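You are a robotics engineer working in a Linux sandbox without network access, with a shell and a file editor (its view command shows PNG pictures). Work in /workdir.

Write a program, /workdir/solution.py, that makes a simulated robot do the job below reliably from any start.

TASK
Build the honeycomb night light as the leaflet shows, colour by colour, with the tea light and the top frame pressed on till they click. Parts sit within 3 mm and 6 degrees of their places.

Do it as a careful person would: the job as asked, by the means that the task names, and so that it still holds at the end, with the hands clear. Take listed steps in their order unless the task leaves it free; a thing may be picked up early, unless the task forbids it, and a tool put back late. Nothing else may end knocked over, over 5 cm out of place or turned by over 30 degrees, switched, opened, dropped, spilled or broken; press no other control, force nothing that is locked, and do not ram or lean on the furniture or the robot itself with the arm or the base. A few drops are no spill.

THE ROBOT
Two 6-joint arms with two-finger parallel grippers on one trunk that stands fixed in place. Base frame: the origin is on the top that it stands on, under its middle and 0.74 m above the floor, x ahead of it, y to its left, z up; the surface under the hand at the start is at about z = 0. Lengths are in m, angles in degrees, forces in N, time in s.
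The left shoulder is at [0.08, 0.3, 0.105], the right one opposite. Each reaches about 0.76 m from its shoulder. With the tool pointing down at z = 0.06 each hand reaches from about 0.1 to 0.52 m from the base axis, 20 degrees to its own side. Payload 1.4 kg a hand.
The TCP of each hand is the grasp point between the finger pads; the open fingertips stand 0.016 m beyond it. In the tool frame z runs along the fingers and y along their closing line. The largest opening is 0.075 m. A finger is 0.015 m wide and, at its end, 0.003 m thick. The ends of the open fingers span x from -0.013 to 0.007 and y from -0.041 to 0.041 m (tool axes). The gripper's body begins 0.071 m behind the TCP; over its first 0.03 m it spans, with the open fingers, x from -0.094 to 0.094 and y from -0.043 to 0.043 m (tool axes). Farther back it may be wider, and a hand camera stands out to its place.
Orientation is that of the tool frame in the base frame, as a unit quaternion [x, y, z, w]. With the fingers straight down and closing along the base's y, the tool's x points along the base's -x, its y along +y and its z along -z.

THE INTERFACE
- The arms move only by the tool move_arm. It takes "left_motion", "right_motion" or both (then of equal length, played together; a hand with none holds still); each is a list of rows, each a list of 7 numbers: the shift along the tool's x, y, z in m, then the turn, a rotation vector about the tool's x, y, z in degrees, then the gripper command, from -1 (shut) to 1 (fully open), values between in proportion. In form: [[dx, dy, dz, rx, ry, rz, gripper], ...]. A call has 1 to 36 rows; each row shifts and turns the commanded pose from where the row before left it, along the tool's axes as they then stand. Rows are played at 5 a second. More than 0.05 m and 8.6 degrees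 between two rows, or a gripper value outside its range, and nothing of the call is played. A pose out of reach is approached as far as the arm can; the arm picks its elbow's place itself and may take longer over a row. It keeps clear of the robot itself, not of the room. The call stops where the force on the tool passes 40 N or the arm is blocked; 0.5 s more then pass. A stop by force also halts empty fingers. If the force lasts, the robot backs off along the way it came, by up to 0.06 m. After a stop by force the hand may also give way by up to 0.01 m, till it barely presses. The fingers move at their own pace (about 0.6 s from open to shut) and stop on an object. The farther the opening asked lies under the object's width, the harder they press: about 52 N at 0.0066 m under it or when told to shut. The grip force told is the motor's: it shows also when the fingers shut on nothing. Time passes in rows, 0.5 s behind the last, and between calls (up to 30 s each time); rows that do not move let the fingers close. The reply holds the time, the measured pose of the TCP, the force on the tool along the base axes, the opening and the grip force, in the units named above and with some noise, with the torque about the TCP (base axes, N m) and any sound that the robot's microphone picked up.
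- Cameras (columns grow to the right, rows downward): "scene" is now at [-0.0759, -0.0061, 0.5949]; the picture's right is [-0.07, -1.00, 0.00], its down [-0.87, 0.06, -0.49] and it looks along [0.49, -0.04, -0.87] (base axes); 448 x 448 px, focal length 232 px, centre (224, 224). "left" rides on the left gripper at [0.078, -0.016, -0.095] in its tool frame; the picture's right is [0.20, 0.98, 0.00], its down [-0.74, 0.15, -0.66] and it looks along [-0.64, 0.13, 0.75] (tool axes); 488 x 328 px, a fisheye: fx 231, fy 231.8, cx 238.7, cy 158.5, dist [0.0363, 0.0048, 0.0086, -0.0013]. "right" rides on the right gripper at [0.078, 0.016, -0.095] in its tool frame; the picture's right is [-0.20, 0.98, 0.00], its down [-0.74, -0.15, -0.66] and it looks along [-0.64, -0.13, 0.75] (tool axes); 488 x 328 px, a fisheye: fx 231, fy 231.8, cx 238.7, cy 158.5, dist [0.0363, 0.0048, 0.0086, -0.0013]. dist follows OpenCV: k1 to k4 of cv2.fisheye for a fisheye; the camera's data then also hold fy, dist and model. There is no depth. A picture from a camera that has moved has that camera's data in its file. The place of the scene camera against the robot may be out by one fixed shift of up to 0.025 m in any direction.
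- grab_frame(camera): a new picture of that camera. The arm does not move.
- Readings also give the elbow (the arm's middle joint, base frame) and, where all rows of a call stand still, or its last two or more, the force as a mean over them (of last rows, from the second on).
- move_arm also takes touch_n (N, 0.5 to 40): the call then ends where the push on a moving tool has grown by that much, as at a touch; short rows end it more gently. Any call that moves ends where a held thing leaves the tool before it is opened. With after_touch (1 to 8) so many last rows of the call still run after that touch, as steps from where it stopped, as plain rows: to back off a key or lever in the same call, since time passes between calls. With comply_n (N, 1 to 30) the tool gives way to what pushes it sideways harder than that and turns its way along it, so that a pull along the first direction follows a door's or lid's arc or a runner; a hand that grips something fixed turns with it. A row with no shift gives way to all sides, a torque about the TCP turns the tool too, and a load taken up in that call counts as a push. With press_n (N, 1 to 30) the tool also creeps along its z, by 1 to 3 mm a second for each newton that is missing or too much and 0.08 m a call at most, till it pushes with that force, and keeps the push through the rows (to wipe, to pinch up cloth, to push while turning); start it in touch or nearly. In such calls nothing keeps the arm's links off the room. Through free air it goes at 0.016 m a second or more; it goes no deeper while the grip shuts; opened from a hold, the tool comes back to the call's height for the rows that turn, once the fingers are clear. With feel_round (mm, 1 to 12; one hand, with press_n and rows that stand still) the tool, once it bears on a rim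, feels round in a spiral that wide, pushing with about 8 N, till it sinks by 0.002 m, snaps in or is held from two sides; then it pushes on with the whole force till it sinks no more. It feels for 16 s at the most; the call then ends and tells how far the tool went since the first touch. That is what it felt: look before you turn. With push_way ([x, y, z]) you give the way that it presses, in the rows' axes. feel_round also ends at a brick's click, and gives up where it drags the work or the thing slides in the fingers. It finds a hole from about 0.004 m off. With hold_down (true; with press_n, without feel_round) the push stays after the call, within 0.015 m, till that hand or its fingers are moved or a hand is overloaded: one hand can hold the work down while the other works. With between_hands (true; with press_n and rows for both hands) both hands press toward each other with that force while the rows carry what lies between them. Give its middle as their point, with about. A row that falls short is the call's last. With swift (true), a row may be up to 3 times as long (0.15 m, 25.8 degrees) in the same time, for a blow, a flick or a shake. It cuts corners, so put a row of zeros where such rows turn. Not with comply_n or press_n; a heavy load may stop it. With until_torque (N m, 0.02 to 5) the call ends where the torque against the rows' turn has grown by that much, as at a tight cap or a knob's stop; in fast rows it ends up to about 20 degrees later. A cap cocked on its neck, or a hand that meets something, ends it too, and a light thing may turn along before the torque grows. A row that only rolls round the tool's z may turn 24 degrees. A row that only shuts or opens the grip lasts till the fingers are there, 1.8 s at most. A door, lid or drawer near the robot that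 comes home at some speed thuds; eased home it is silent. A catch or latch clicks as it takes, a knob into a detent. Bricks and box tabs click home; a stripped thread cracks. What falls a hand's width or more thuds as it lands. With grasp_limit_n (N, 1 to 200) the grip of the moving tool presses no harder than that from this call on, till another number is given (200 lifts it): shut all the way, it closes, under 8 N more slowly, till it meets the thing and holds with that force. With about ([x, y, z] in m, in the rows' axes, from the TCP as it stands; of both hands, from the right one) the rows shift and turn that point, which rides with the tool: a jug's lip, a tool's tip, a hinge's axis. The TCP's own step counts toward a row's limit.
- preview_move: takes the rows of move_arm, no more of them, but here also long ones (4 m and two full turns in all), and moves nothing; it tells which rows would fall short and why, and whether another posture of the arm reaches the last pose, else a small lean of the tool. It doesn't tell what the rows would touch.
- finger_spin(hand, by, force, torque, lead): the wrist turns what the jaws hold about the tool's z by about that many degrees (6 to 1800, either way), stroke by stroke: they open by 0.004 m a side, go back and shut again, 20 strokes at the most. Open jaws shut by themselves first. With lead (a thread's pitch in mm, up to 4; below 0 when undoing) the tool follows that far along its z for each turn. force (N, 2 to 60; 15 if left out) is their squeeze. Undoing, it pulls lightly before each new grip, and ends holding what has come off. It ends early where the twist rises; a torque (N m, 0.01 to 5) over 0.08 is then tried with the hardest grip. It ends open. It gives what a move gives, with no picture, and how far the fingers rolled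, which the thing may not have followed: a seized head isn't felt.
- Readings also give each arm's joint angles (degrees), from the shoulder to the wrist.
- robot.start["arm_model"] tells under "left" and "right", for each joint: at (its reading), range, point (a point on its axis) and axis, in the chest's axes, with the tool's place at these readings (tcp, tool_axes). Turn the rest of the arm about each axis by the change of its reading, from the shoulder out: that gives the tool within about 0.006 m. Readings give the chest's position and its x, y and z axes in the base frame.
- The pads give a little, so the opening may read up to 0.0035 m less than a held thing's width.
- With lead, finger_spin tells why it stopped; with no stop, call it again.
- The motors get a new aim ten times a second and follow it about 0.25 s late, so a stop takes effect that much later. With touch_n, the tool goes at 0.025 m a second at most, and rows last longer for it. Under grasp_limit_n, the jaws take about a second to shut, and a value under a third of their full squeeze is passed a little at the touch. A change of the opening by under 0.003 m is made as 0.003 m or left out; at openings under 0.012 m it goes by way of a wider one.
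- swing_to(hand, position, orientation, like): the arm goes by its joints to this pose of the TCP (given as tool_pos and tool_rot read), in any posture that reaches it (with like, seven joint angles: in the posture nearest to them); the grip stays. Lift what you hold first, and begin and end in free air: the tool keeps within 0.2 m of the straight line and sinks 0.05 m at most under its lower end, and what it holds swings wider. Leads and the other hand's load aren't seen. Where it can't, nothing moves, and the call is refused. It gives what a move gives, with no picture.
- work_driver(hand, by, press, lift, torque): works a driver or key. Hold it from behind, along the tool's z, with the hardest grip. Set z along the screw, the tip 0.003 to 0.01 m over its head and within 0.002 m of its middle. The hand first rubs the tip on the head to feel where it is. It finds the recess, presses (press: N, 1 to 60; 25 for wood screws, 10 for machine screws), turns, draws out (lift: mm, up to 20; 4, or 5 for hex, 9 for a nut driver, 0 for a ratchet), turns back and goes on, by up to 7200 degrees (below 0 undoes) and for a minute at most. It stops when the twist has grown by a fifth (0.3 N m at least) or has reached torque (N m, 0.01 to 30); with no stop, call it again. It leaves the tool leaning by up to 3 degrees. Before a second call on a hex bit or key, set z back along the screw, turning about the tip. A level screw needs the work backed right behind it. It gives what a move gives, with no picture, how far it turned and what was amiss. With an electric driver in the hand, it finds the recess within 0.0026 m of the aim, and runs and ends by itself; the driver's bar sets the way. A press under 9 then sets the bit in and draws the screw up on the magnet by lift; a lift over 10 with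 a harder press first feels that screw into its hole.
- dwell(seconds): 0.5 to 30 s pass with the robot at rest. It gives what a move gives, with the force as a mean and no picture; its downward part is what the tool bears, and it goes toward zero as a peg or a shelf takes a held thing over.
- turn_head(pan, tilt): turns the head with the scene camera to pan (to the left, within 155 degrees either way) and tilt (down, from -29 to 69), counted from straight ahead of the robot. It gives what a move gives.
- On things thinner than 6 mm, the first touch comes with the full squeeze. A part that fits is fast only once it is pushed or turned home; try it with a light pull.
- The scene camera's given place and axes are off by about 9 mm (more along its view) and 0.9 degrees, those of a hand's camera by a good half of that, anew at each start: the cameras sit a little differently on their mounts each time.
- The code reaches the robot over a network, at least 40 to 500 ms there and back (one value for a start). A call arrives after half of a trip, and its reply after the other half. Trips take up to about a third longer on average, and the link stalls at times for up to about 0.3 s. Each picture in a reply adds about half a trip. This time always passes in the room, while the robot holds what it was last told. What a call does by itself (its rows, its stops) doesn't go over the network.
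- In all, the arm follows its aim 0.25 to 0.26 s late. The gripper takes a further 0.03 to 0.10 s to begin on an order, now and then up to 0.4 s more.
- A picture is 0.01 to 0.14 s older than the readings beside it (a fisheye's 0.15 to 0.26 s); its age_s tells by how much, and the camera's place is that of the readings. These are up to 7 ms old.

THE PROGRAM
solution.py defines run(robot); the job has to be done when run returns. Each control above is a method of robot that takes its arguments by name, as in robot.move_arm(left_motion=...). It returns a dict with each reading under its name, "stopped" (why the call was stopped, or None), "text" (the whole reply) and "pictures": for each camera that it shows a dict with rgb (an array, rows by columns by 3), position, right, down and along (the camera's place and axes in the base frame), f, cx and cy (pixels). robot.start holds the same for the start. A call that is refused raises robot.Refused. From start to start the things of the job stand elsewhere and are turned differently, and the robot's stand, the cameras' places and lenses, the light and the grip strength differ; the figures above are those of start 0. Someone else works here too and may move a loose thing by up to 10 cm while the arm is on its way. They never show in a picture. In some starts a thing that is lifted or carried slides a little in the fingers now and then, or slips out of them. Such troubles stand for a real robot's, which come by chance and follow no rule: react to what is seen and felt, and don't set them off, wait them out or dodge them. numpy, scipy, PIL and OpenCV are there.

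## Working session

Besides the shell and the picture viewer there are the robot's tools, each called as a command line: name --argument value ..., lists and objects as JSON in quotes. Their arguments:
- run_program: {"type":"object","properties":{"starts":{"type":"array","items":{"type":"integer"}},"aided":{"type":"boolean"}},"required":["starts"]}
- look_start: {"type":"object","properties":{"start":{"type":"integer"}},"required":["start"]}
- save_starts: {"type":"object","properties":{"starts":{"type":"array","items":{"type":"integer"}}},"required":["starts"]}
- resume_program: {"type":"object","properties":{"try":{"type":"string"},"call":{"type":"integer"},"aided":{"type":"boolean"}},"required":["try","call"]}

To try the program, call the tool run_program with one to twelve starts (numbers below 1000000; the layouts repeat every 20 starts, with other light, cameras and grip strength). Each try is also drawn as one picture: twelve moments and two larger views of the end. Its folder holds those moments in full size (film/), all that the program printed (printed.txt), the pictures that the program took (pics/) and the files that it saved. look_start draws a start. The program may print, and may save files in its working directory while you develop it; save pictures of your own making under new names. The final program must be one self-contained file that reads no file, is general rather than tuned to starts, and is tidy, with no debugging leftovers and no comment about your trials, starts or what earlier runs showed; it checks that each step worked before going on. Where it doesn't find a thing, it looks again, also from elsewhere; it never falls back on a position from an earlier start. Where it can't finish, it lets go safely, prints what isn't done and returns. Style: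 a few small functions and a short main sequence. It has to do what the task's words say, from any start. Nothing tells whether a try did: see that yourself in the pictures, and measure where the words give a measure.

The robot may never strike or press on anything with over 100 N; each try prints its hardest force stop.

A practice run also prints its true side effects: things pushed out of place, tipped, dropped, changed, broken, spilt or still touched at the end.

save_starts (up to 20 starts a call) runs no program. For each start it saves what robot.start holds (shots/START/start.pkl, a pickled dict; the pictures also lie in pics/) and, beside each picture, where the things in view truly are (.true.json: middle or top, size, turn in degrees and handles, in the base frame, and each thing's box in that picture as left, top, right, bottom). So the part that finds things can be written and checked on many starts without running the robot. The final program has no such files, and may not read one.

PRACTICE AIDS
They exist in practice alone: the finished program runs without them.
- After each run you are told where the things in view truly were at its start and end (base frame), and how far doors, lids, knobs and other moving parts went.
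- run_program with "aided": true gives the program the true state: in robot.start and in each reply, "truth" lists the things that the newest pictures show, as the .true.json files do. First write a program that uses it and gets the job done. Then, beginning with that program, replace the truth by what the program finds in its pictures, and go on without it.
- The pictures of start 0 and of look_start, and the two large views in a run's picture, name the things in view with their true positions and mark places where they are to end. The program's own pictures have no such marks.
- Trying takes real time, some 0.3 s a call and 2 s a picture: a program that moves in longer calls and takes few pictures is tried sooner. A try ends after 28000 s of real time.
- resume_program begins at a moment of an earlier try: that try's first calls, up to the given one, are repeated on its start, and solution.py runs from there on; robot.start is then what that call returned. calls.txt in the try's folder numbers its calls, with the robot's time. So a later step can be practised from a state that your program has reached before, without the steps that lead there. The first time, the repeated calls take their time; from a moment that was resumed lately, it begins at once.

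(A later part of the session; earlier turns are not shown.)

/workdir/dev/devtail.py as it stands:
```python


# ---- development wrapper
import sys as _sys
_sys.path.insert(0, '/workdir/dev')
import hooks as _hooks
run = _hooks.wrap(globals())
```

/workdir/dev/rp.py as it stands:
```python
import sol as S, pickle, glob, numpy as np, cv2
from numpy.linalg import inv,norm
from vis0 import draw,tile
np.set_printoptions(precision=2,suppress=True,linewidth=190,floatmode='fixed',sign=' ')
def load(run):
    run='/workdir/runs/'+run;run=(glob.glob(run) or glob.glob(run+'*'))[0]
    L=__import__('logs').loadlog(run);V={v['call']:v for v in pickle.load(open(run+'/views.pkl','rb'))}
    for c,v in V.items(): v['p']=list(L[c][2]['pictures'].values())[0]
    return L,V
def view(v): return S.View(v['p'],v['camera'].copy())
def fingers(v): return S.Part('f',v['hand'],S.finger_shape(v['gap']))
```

run_program --starts '[140,162,164,171,176,179]' --aided true

```text
start 140: the program ran to its end; ended at 766 s after 387 calls; force stops 0; side effects: none; picture: runs/038_start140/film.png
truly, at the start (base frame, m): dowelled hexagon plate middle [0.304, -0.029, 0.051], turned -87.0 degrees; blue drilled bar middle [0.238, 0.143, 0.031], turned 3.0 degrees; blue drilled bar middle [0.362, -0.152, 0.031], turned 3.0 degrees; blue drilled bar middle [0.343, 0.248, 0.031], turned 3.0 degrees; green drilled bar middle [0.35, 0.098, 0.031], turned 3.0 degrees; green drilled bar middle [0.236, 0.193, 0.031], turned 3.0 degrees; green drilled bar middle [0.254, -0.207, 0.031], turned 3.0 degrees; yellow drilled bar middle [0.234, 0.243, 0.031], turned 3.0 degrees; yellow drilled bar middle [0.364, -0.202, 0.031], turned 3.0 degrees; yellow drilled bar middle [0.348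, 0.148, 0.031], turned 3.0 degrees; red drilled bar middle [0.252, -0.157, 0.031], turned 3.0 degrees; red drilled bar middle [0.346, 0.198, 0.031], turned 3.0 degrees; red drilled bar middle [0.24, 0.093, 0.031], turned 3.0 degrees; battery tea light middle [0.269, 0.304, 0.038], turned -87.0 degrees; hexagon top frame middle [0.317, -0.317, 0.032], turned -87.0 degrees; black craft board middle [0.304, -0.029, 0.014], turned -87.0 degrees
truly, at the end (base frame, m): dowelled hexagon plate middle [0.304, -0.029, 0.051], turned -87.0 degrees; blue drilled bar middle [0.238, 0.143, 0.031], turned 3.0 degrees; blue drilled bar middle [0.362, -0.152, 0.031], turned 3.0 degrees; blue drilled bar middle [0.343, 0.248, 0.031], turned 3.0 degrees; green drilled bar middle [0.35, 0.098, 0.031], turned 3.0 degrees; green drilled bar middle [0.236, 0.193, 0.031], turned 3.0 degrees; green drilled bar middle [0.254, -0.207, 0.031], turned 3.0 degrees; yellow drilled bar middle [0.232, 0.243, 0.031], turned 4.0 degrees; yellow drilled bar middle [0.364, -0.202, 0.031], turned 3.0 degrees; yellow drilled bar middle [0.348, 0.148, 0.031], turned 3.0 degrees; red drilled bar middle [0.252, -0.157, 0.031], turned 3.0 degrees; red drilled bar middle [0.346, 0.198, 0.031], turned 3.0 degrees; red drilled bar middle [0.24, 0.093, 0.031], turned 3.0 degrees; battery tea light middle [0.296, 0.243, 0.032], turned 22.0 degrees; hexagon top frame middle [0.317, -0.317, 0.032], turned -87.0 degrees
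Stopped: no light part is to be seen. Not done: 1 light, 3 blue, 3 green, 3 yellow, 3 red, 1 frame

start 162: the program ran to its end; ended at 1025 s after 629 calls; force stops 0; side effects: none; picture: runs/038_start162/film.png
truly, at the start (base frame, m): dowelled hexagon plate middle [0.296, -0.177, 0.051], turned -89.0 degrees; blue drilled bar middle [0.234, -0.003, 0.031], turned 1.0 degrees; blue drilled bar middle [0.35, -0.3, 0.031], turned 1.0 degrees; blue drilled bar middle [0.342, 0.099, 0.031], turned 1.0 degrees; green drilled bar middle [0.345, -0.051, 0.031], turned 1.0 degrees; green drilled bar middle [0.233, 0.047, 0.031], turned 1.0 degrees; green drilled bar middle [0.241, -0.353, 0.031], turned 1.0 degrees; yellow drilled bar middle [0.232, 0.097, 0.031], turned 1.0 degrees; yellow drilled bar middle [0.351, -0.35, 0.031], turned 1.0 degrees; yellow drilled bar middle [0.344, -0.001, 0.031], turned 1.0 degrees; red drilled bar middle [0.24, -0.303, 0.031], turned 1.0 degrees; red drilled bar middle [0.343, 0.049, 0.031], turned 1.0 degrees; red drilled bar middle [0.235, -0.053, 0.031], turned 1.0 degrees; battery tea light middle [0.268, 0.158, 0.038], turned -89.0 degrees; hexagon top frame middle [0.302, -0.465, 0.032], turned -89.0 degrees; black craft board middle [0.296, -0.177, 0.014], turned -89.0 degrees
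truly, at the end (base frame, m): dowelled hexagon plate middle [0.294, -0.178, 0.051], turned -90.0 degrees; blue drilled bar middle [0.342, -0.177, 0.032], turned 90.0 degrees; blue drilled bar middle [0.271, -0.136, 0.032], turned 30.0 degrees; blue drilled bar middle [0.271, -0.219, 0.032], turned -30.0 degrees; green drilled bar middle [0.247, -0.178, 0.042], turned 90.0 degrees; green drilled bar middle [0.318, -0.136, 0.042], turned -30.0 degrees; green drilled bar middle [0.318, -0.219, 0.042], turned 30.0 degrees; yellow drilled bar middle [0.342, -0.177, 0.052], turned 90.0 degrees; yellow drilled bar middle [0.271, -0.136, 0.052], turned 31.0 degrees; yellow drilled bar middle [0.271, -0.218, 0.052], turned -30.0 degrees; red drilled bar middle [0.318, -0.218, 0.062], turned 30.0 degrees; red drilled bar middle [0.318, -0.136, 0.062], turned -30.0 degrees; red drilled bar middle [0.247, -0.178, 0.062], turned 90.0 degrees; battery tea light middle [0.294, -0.178, 0.046], turned 172.0 degrees; hexagon top frame middle [0.294, -0.178, 0.073], turned -90.0 degrees; black craft board middle [0.296, -0.177, 0.014], turned -89.0 degrees

start 164: the program ran to its end; ended at 996 s after 638 calls; force stops 0; side effects: none; picture: runs/038_start164/film.png
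truly, at the start (base frame, m): dowelled hexagon plate middle [0.344, -0.074, 0.051], turned -95.0 degrees; blue drilled bar middle [0.302, 0.105, 0.031], turned -5.0 degrees; blue drilled bar middle [0.385, -0.204, 0.031], turned -5.0 degrees; blue drilled bar middle [0.421, 0.195, 0.031], turned -5.0 degrees; green drilled bar middle [0.408, 0.045, 0.031], turned -5.0 degrees; green drilled bar middle [0.307, 0.155, 0.031], turned -5.0 degrees; green drilled bar middle [0.271, -0.243, 0.031], turned -5.0 degrees; yellow drilled bar middle [0.312, 0.205, 0.031], turned -5.0 degrees; yellow drilled bar middle [0.38, -0.253, 0.031], turned -5.0 degrees; yellow drilled bar middle [0.412, 0.095, 0.031], turned -5.0 degrees; red drilled bar middle [0.275, -0.194, 0.031], turned -5.0 degrees; red drilled bar middle [0.417, 0.145, 0.031], turned -5.0 degrees; red drilled bar middle [0.298, 0.055, 0.031], turned -5.0 degrees; battery tea light middle [0.355, 0.261, 0.038], turned -95.0 degrees; hexagon top frame middle [0.318, -0.361, 0.032], turned -95.0 degrees; black craft board middle [0.344, -0.074, 0.014], turned -95.0 degrees
truly, at the end (base frame, m): dowelled hexagon plate middle [0.343, -0.075, 0.051], turned -95.0 degrees; blue drilled bar middle [0.391, -0.08, 0.032], turned 84.0 degrees; blue drilled bar middle [0.324, -0.032, 0.032], turned 25.0 degrees; blue drilled bar middle [0.316, -0.114, 0.032], turned -36.0 degrees; green drilled bar middle [0.363, -0.118, 0.042], turned 25.0 degrees; green drilled bar middle [0.296, -0.071, 0.042], turned -95.0 degrees; green drilled bar middle [0.371, -0.036, 0.042], turned -35.0 degrees; yellow drilled bar middle [0.316, -0.114, 0.052], turned -35.0 degrees; yellow drilled bar middle [0.391, -0.08, 0.052], turned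 85.0 degrees; yellow drilled bar middle [0.323, -0.032, 0.052], turned 24.0 degrees; red drilled bar middle [0.364, -0.118, 0.062], turned 25.0 degrees; red drilled bar middle [0.296, -0.071, 0.062], turned -95.0 degrees; red drilled bar middle [0.371, -0.036, 0.062], turned -35.0 degrees; battery tea light middle [0.343, -0.075, 0.046], turned -149.0 degrees; hexagon top frame middle [0.343, -0.075, 0.073], turned -96.0 degrees

start 171: the program ran to its end; ended at 966 s after 596 calls; force stops 0; side effects: none; picture: runs/038_start171/film.png
truly, at the start (base frame, m): dowelled hexagon plate middle [0.3, -0.025, 0.051], turned -93.0 degrees; blue drilled bar middle [0.251, 0.153, 0.031], turned -3.0 degrees; blue drilled bar middle [0.346, -0.152, 0.031], turned -3.0 degrees; blue drilled bar middle [0.366, 0.247, 0.031], turned -3.0 degrees; green drilled bar middle [0.359, 0.097, 0.031], turned -3.0 degrees; green drilled bar middle [0.254, 0.203, 0.031], turned -3.0 degrees; green drilled bar middle [0.234, -0.197, 0.031], turned -3.0 degrees; yellow drilled bar middle [0.256, 0.253, 0.031], turned -3.0 degrees; yellow drilled bar middle [0.343, -0.202, 0.031], turned -3.0 degrees; yellow drilled bar middle [0.361, 0.147, 0.031], turned -3.0 degrees; red drilled bar middle [0.236, -0.147, 0.031], turned -3.0 degrees; red drilled bar middle [0.364, 0.197, 0.031], turned -3.0 degrees; red drilled bar middle [0.249, 0.103, 0.031], turned -3.0 degrees; battery tea light middle [0.297, 0.311, 0.038], turned -93.0 degrees; hexagon top frame middle [0.286, -0.313, 0.032], turned -93.0 degrees; black craft board middle [0.3, -0.025, 0.014], turned -93.0 degrees
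truly, at the end (base frame, m): dowelled hexagon plate middle [0.298, -0.024, 0.051], turned -94.0 degrees; blue drilled bar middle [0.278, 0.019, 0.032], turned 26.0 degrees; blue drilled bar middle [0.345, -0.028, 0.032], turned 86.0 degrees; blue drilled bar middle [0.271, -0.063, 0.032], turned -34.0 degrees; green drilled bar middle [0.251, -0.02, 0.042], turned -94.0 degrees; green drilled bar middle [0.325, 0.015, 0.042], turned -34.0 degrees; green drilled bar middle [0.318, -0.067, 0.042], turned 25.0 degrees; yellow drilled bar middle [0.271, -0.063, 0.052], turned -34.0 degrees; yellow drilled bar middle [0.345, -0.028, 0.052], turned 86.0 degrees; yellow drilled bar middle [0.278, 0.019, 0.052], turned 26.0 degrees; red drilled bar middle [0.319, -0.067, 0.062], turned 26.0 degrees; red drilled bar middle [0.325, 0.016, 0.062], turned -34.0 degrees; red drilled bar middle [0.25, -0.02, 0.062], turned -94.0 degrees; battery tea light middle [0.298, -0.024, 0.046], turned -165.0 degrees; hexagon top frame middle [0.298, -0.024, 0.073], turned -94.0 degrees

start 176: the program ran to its end; ended at 1393 s after 718 calls; force stops 1, the hardest at 40 N; side effects: none; picture: runs/038_start176/film.png
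truly, at the start (base frame, m): dowelled hexagon plate middle [0.346, -0.046, 0.051], turned -89.0 degrees; blue drilled bar middle [0.286, 0.128, 0.031], turned 1.0 degrees; blue drilled bar middle [0.4, -0.171, 0.031], turned 1.0 degrees; blue drilled bar middle [0.395, 0.229, 0.031], turned 1.0 degrees; green drilled bar middle [0.397, 0.079, 0.031], turned 1.0 degrees; green drilled bar middle [0.286, 0.178, 0.031], turned 1.0 degrees; green drilled bar middle [0.29, -0.222, 0.031], turned 1.0 degrees; yellow drilled bar middle [0.285, 0.228, 0.031], turned 1.0 degrees; yellow drilled bar middle [0.4, -0.221, 0.031], turned 1.0 degrees; yellow drilled bar middle [0.396, 0.129, 0.031], turned 1.0 degrees; red drilled bar middle [0.29, -0.172, 0.031], turned 1.0 degrees; red drilled bar middle [0.396, 0.179, 0.031], turned 1.0 degrees; red drilled bar middle [0.287, 0.078, 0.031], turned 1.0 degrees; battery tea light middle [0.322, 0.288, 0.038], turned -89.0 degrees; hexagon top frame middle [0.349, -0.334, 0.032], turned -89.0 degrees; black craft board middle [0.346, -0.046, 0.014], turned -89.0 degrees
truly, at the end (base frame, m): dowelled hexagon plate middle [0.345, -0.047, 0.051], turned -89.0 degrees; blue drilled bar middle [0.393, -0.047, 0.032], turned 90.0 degrees; blue drilled bar middle [0.321, -0.007, 0.032], turned 30.0 degrees; blue drilled bar middle [0.322, -0.089, 0.032], turned -30.0 degrees; green drilled bar middle [0.369, -0.006, 0.042], turned -29.0 degrees; green drilled bar middle [0.298, -0.048, 0.042], turned -89.0 degrees; green drilled bar middle [0.369, -0.088, 0.042], turned 31.0 degrees; yellow drilled bar middle [0.322, -0.089, 0.052], turned -30.0 degrees; yellow drilled bar middle [0.393, -0.047, 0.052], turned 90.0 degrees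; yellow drilled bar middle [0.321, -0.006, 0.052], turned 30.0 degrees; red drilled bar middle [0.369, -0.088, 0.062], turned 31.0 degrees; red drilled bar middle [0.369, -0.006, 0.062], turned -29.0 degrees; red drilled bar middle [0.298, -0.048, 0.062], turned -89.0 degrees; battery tea light middle [0.345, -0.047, 0.046], turned -150.0 degrees; hexagon top frame middle [0.345, -0.047, 0.073], turned -89.0 degrees

start 179: the program ran to its end; ended at 787 s after 396 calls; force stops 0; side effects: none; picture: runs/038_start179/film.png
truly, at the start (base frame, m): dowelled hexagon plate middle [0.362, -0.051, 0.051], turned -90.0 degrees; blue drilled bar middle [0.305, 0.124, 0.031], turned 0.0 degrees; blue drilled bar middle [0.413, -0.176, 0.031], turned 0.0 degrees; blue drilled bar middle [0.416, 0.224, 0.031], turned 0.0 degrees; green drilled bar middle [0.414, 0.074, 0.031], turned 0.0 degrees; green drilled bar middle [0.305, 0.174, 0.031], turned 0.0 degrees; green drilled bar middle [0.302, -0.226, 0.031], turned 0.0 degrees; yellow drilled bar middle [0.306, 0.224, 0.031], turned 0.0 degrees; yellow drilled bar middle [0.412, -0.226, 0.031], turned 0.0 degrees; yellow drilled bar middle [0.415, 0.124, 0.031], turned 0.0 degrees; red drilled bar middle [0.303, -0.176, 0.031], turned 0.0 degrees; red drilled bar middle [0.415, 0.174, 0.031], turned 0.0 degrees; red drilled bar middle [0.304, 0.074, 0.031], turned 0.0 degrees; battery tea light middle [0.344, 0.284, 0.038], turned -90.0 degrees; hexagon top frame middle [0.359, -0.339, 0.032], turned -90.0 degrees; black craft board middle [0.362, -0.051, 0.014], turned -90.0 degrees
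truly, at the end (base frame, m): dowelled hexagon plate middle [0.362, -0.051, 0.051], turned -90.0 degrees; blue drilled bar middle [0.305, 0.124, 0.031], turned 0.0 degrees; blue drilled bar middle [0.413, -0.176, 0.031], turned 0.0 degrees; blue drilled bar middle [0.416, 0.224, 0.031], turned 0.0 degrees; green drilled bar middle [0.414, 0.074, 0.031], turned 0.0 degrees; green drilled bar middle [0.305, 0.174, 0.031], turned 0.0 degrees; green drilled bar middle [0.302, -0.226, 0.031], turned 0.0 degrees; yellow drilled bar middle [0.306, 0.224, 0.031], turned -1.0 degrees; yellow drilled bar middle [0.412, -0.226, 0.031], turned 0.0 degrees; yellow drilled bar middle [0.415, 0.124, 0.031], turned 0.0 degrees; red drilled bar middle [0.303, -0.176, 0.031], turned 0.0 degrees; red drilled bar middle [0.415, 0.174, 0.031], turned 0.0 degrees; red drilled bar middle [0.304, 0.074, 0.031], turned 0.0 degrees; battery tea light middle [0.387, 0.279, 0.032], turned 170.0 degrees; hexagon top frame middle [0.359, -0.339, 0.032], turned -90.0 degrees
Stopped: no light part is to be seen. Not done: 1 light, 3 blue, 3 green, 3 yellow, 3 red, 1 frame
```

```bash
cd /workdir; grep "SLIP\|TROUBLE" runs/037_*/dbg.txt | grep -v "simulated" | sed 's/runs.037_start//;s/.dbg.txt//;s/TROUBLE//' | cut -c1-62; grep -h " plan " runs/037_*/dbg.txt | awk '{print $6}' | sort | uniq -c
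```

```text
grep: runs/037_*/dbg.txt: No such file or directory
grep: runs/037_*/dbg.txt: No such file or directory
```

```bash
cd /workdir; ls runs | tail -9 | tr '\n' ' '; echo; grep "SLIP\|TROUBLE" runs/038_*/dbg.txt | grep -v "simulated" | sed 's/runs.038_start//;s/.dbg.txt//;s/TROUBLE//' | cut -c1-66 | uniq -f1; grep -h " plan " runs/038_*/dbg.txt | awk '{print $6}' | sort | uniq -c; python3 - <<'E'
import sys;sys.path.insert(0,'dev')
from rp import *
for r in ('038_start140','038_start179','038_start176'):
    L,V=load(r);o=[]
    for i,(n,k,x) in enumerate(L[:140]):
        for t in x.get('truth') or []:
            if 'tea light' in t['name'] and (not o or o[-1][1:]!=(t['centre'],t['tilt'])): o.append((i,t['centre'],t['tilt']))
    print(r,o[:7])
E
```

```text
036_start147 036_start153 036_start158 038_start140 038_start162 038_start164 038_start171 038_start176 038_start179 
140:#47 SLIP light [-34.11 228.98  52.74  -0.39  -0.10   4.87]
140:#88  no light part is to be seen
162:#114 SLIP blue [-35.38 109.67  78.10   0.05   0.50   6.49]
162:#189 SLIP green [ -52.00 -186.90   40.76   -0.45   -1.23    0.
162:#376 SLIP red [ 39.68 153.54  67.35   0.16  -0.10  -0.57]
162:#437  the red bar stood on its edge
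164:#51 SLIP light [-16.06 364.79  33.08   0.32  -0.92  -5.19]
164:#184 SLIP blue [ 56.43 304.86  41.00  -0.16  -1.17  -1.57]
164:#295 SLIP green [ 55.37 157.28  81.82   5.75  -4.64  -0.20]
164:#348 SLIP yellow [ 39.45 -87.92  77.06  -0.29   1.00   9.55]
164:#486 SLIP red [-54.48 157.98  80.79   2.34  -1.47  -0.16]
164:#568 SLIP frame [   6.10 -223.11   64.34   -0.56   -0.45    0.
171:#51 SLIP light [-46.84 130.84  72.61  -0.43  -0.12  -2.76]
171:#161 SLIP blue [  17.94 -132.24   38.35    0.61   -0.94   -0.1
171:#256 SLIP green [ -88.46 -160.30   58.28    0.40   -0.44    0.
171:#412 SLIP red [  2.33 159.36  63.74  -0.21  -0.65  -1.36]
171:#460  the right arm stopped: stopped in row 5 (right hand): th
176:#118 SLIP blue [ 29.29 239.12  45.44  -0.12   0.11  -1.27]
176:#228 SLIP green [-62.01 152.39  63.62   0.06  -0.40  -0.80]
176:#285  the green bar stood on its edge
176:#371 SLIP yellow [ 19.43 117.03  77.91  -0.05  -0.60  -1.03]
176:#507  the left arm cannot take the red part to its place
176:#525  the right arm cannot take the red part to its place
176:#532  the left arm cannot take the red part to its place
176:#553  the right arm stopped: stopped in row 3 (right hand): th
176:#577  the grip missed the red part
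176:#602  the red bar stood on its edge
176:#648 SLIP frame [  -9.22 -246.69   82.28    0.41   -0.80    0.
179:#48 SLIP light [-56.09 235.59  41.27   0.22  -0.04  -2.42]
179:#89  no light part is to be seen
      3 14.0
      2 18.0
     13 24.0
      3 25.0
     55 31.0
      1 45.0
      7 52.0
038_start140 [(0, [0.269, 0.304, 0.038], 0), (43, [0.269, 0.306, 0.038], 0), (45, [0.27, 0.306, 0.052], 0), (47, [0.279, 0.21, 0.091], 0), (48, [0.296, 0.243, 0.032], 132)]
038_start179 [(0, [0.344, 0.284, 0.038], 0), (44, [0.344, 0.285, 0.038], 0), (46, [0.344, 0.285, 0.051], 0), (48, [0.348, 0.234, 0.081], 0), (49, [0.393, 0.292, 0.032], 132), (50, [0.387, 0.278, 0.032], 133), (51, [0.387, 0.279, 0.032], 132)]
038_start176 [(0, [0.322, 0.288, 0.038], 0), (44, [0.322, 0.289, 0.038], 0), (45, [0.323, 0.289, 0.038], 0), (46, [0.323, 0.289, 0.053], 0), (48, [0.345, -0.045, 0.116], 8), (50, [0.349, -0.047, 0.054], 1), (52, [0.345, -0.045, 0.054], 1)]
```

```bash
cd /workdir; awk -F'[# ]' '$2>500 && $2<603' runs/038_start176/dbg.txt | grep -v "track\|steer\|  plate" | cut -c1-150 | awk '!/measure/ || !/ 0.00 +-?0.00 /' | head -32; grep "^#460" runs/038_start171/dbg.txt | head -1 | cut -c1-120; python3 - <<'E'
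import sys;sys.path.insert(0,'dev')
from rp import *
L,V=load('038_start176');cs=[c for c in V if 500<c<600 and 'arm' in V[c]];print(cs)
cs=[cs[0],*[c for c in cs if c<553][-3::2],[c for c in cs if c>553][0]]
cv2.imwrite('v/a.png',np.hstack([V[c]['p']['rgb'][:260,80:400,::-1] for c in cs]));print(cs)
E
```

```text
#502   seated 0.89 [-0.02  0.08 -0.21 -0.80 -0.10  0.16] [-0.85 -0.89 -0.51]
#505 scene red [(0.95, [-84.0, 128.0]), (0.27, [28.0, -70.0])]
#505 costs [[4.0]] 0 0
#507 measure red [-80.80 126.02   7.00  -0.00   0.00  -0.14] [(11, 47), (8, 41)]
#507 measure red [-74.22 123.73   3.34 -53.02  -0.94  -0.82] [(56, 82), (39, 68), (39, 68), (39, 68), (37, 67), (32, 63), (32, 63), (31, 63)]
#507 TROUBLE the left arm cannot take the red part to its place
#512 scene red [(0.95, [-84.0, 128.0]), (0.27, [28.0, -70.0])]
#512 costs [[4.0]] 0 0
#514 measure red [-73.15 127.35  -0.00  -0.00   0.00  -0.10] [(12, 49), (11, 47)]
#514 measure red [-74.30 131.66   9.60 127.07  -0.71   0.85] [(60, 85), (60, 85), (60, 85), (59, 85), (59, 85), (54, 82), (35, 65), (34, 65)]
#514 TROUBLE the left arm cannot take the red part to its place
#519 scene red [(0.95, [-84.0, 128.0]), (0.29, [28.0, -70.0])]
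#521 measure red [ -75.12  123.84   10.14 -145.57    1.34    2.03] [(40, 70), (33, 71), (33, 71), (33, 71), (33, 71), (33, 71), (33, 71), (33, 71)]
#523 costs [[11.0]] 0 0
#525 measure red [-81.43 130.79   8.73  34.42   1.29  -0.19] [(16, 45), (16, 44)]
#525 measure red [-69.37 133.01   3.16 134.06  -5.25   6.67] [(41, 72), (38, 86), (38, 71), (37, 85), (37, 85), (36, 84), (35, 82), (33, 64)]
#525 TROUBLE the right arm cannot take the red part to its place
#530 scene red [(0.95, [-84.0, 128.0]), (0.29, [28.0, -70.0])]
#530 costs [[4.0]] 0 0
#532 measure red [-74.50 123.66   3.66 -53.23  -0.66  -0.60] [(56, 84), (55, 84), (54, 84), (54, 84), (36, 66), (30, 62), (26, 73), (26, 62)]
#532 TROUBLE the left arm cannot take the red part to its place
#537 scene red [(0.95, [-84.0, 128.0]), (0.27, [28.0, -70.0])]
#537 costs [[4.0]] 0 0
#539 measure red [-80.69 126.11   7.00  -0.00   0.00  -0.19] [(13, 50), (12, 50)]
#539 measure red [-74.07 123.69   3.47 -52.78  -1.29  -1.19] [(53, 83), (53, 83), (53, 82), (53, 82), (52, 83), (51, 82), (38, 85), (34, 64)]
#539 TROUBLE the left arm cannot take the red part to its place
#544 scene red [(0.95, [-84.0, 128.0]), (0.28, [28.0, -70.0])]
#546 measure red [-77.94 127.59   7.00  -0.00   0.00  -0.13] [(15, 58), (12, 54)]
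#546 measure red [-88.21 130.02  24.44  -9.11   8.40  -0.87] [(29, 67), (29, 67), (29, 67), (25, 62), (25, 62), (25, 62), (25, 57), (25, 57)]
#546 measure red [-79.01 127.66   7.00  -0.00   0.00   0.02] [(13, 55), (12, 53)]
#546 measure red [-75.23 122.97   4.39 -53.38  -0.78  -0.40] [(60, 87), (25, 62), (25, 57), (24, 70), (24, 61), (24, 61), (24, 61), (24, 60)]
#548 costs [[13.0]] 0 0
#460 TEXT 759.8 ['stopped in row 5 (right hand): the held thing left the tool; the commanded pose is now the measured on
[502, 507, 514, 521, 525, 532, 539, 546, 550, 552, 560, 562, 564, 584, 586, 588, 595, 597]
[502, 546, 552, 560]
```

View /workdir/v/a.png

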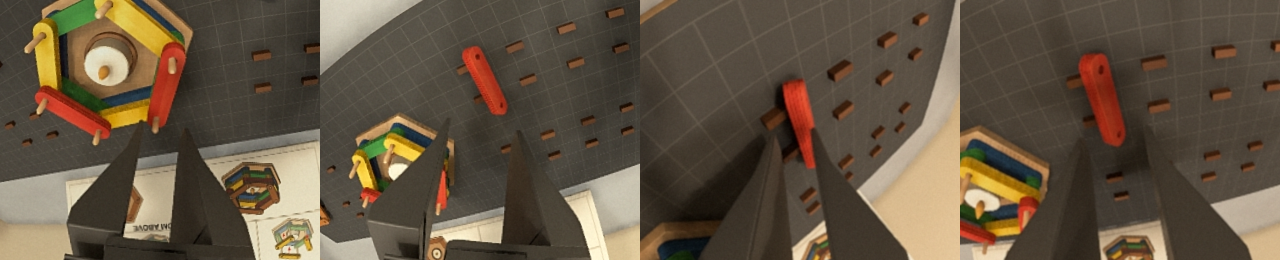

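```bash
cd /workdir && ls && ls dev && cat mk.sh && wc -l src/*.py
```

```text
__pycache__
dev
mk.sh
pics
runs
shots
solution.py
src
src_v1
src_v2
src_v3
src_v4
src_v5
src_v6
start0
v
__pycache__
an1.py
base.py
cal.py
cal1.pkl
cal1.py
cal2.py
cal3.py
cal4.py
cmds.py
col.py
d_job_shove.py
devtail.py
ed.py
exp.json
exp1.py
exp2.py
exp_edge.py
exp_resume.py
final_v5.py
hooks.py
lights.pkl
logs.py
moves.py
reach.py
rp.py
sheet.py
show.py
slip.json
slip_off.json
sol.py
stats.py
t1.py
t10.py
t11.py
t12.py
t13.py
t14.py
t15.py
t16.py
t17.py
t18.py
t19.py
t2.py
t20.py
t21.py
t22.py
t23.py
t24.py
t25.py
t26.py
t27.py
t28.py
t29.py
t3.py
t4.py
t5.py
t6.py
t7.py
t8.py
t9.py
undef.py
vis0.py
#!/bin/bash
# mk.sh [final]
cd /workdir; cat src/[a-z]_*.py > dev/sol.py
if [ "$1" = final ]; then grep -vE '^\s*D\(' dev/sol.py > solution.py; else cat dev/sol.py dev/devtail.py > solution.py; fi
python3 -m py_compile solution.py
  224 src/a_geometry.py
  355 src/b_vision.py
  259 src/c_arm.py
  526 src/d_job.py
 1364 total
```

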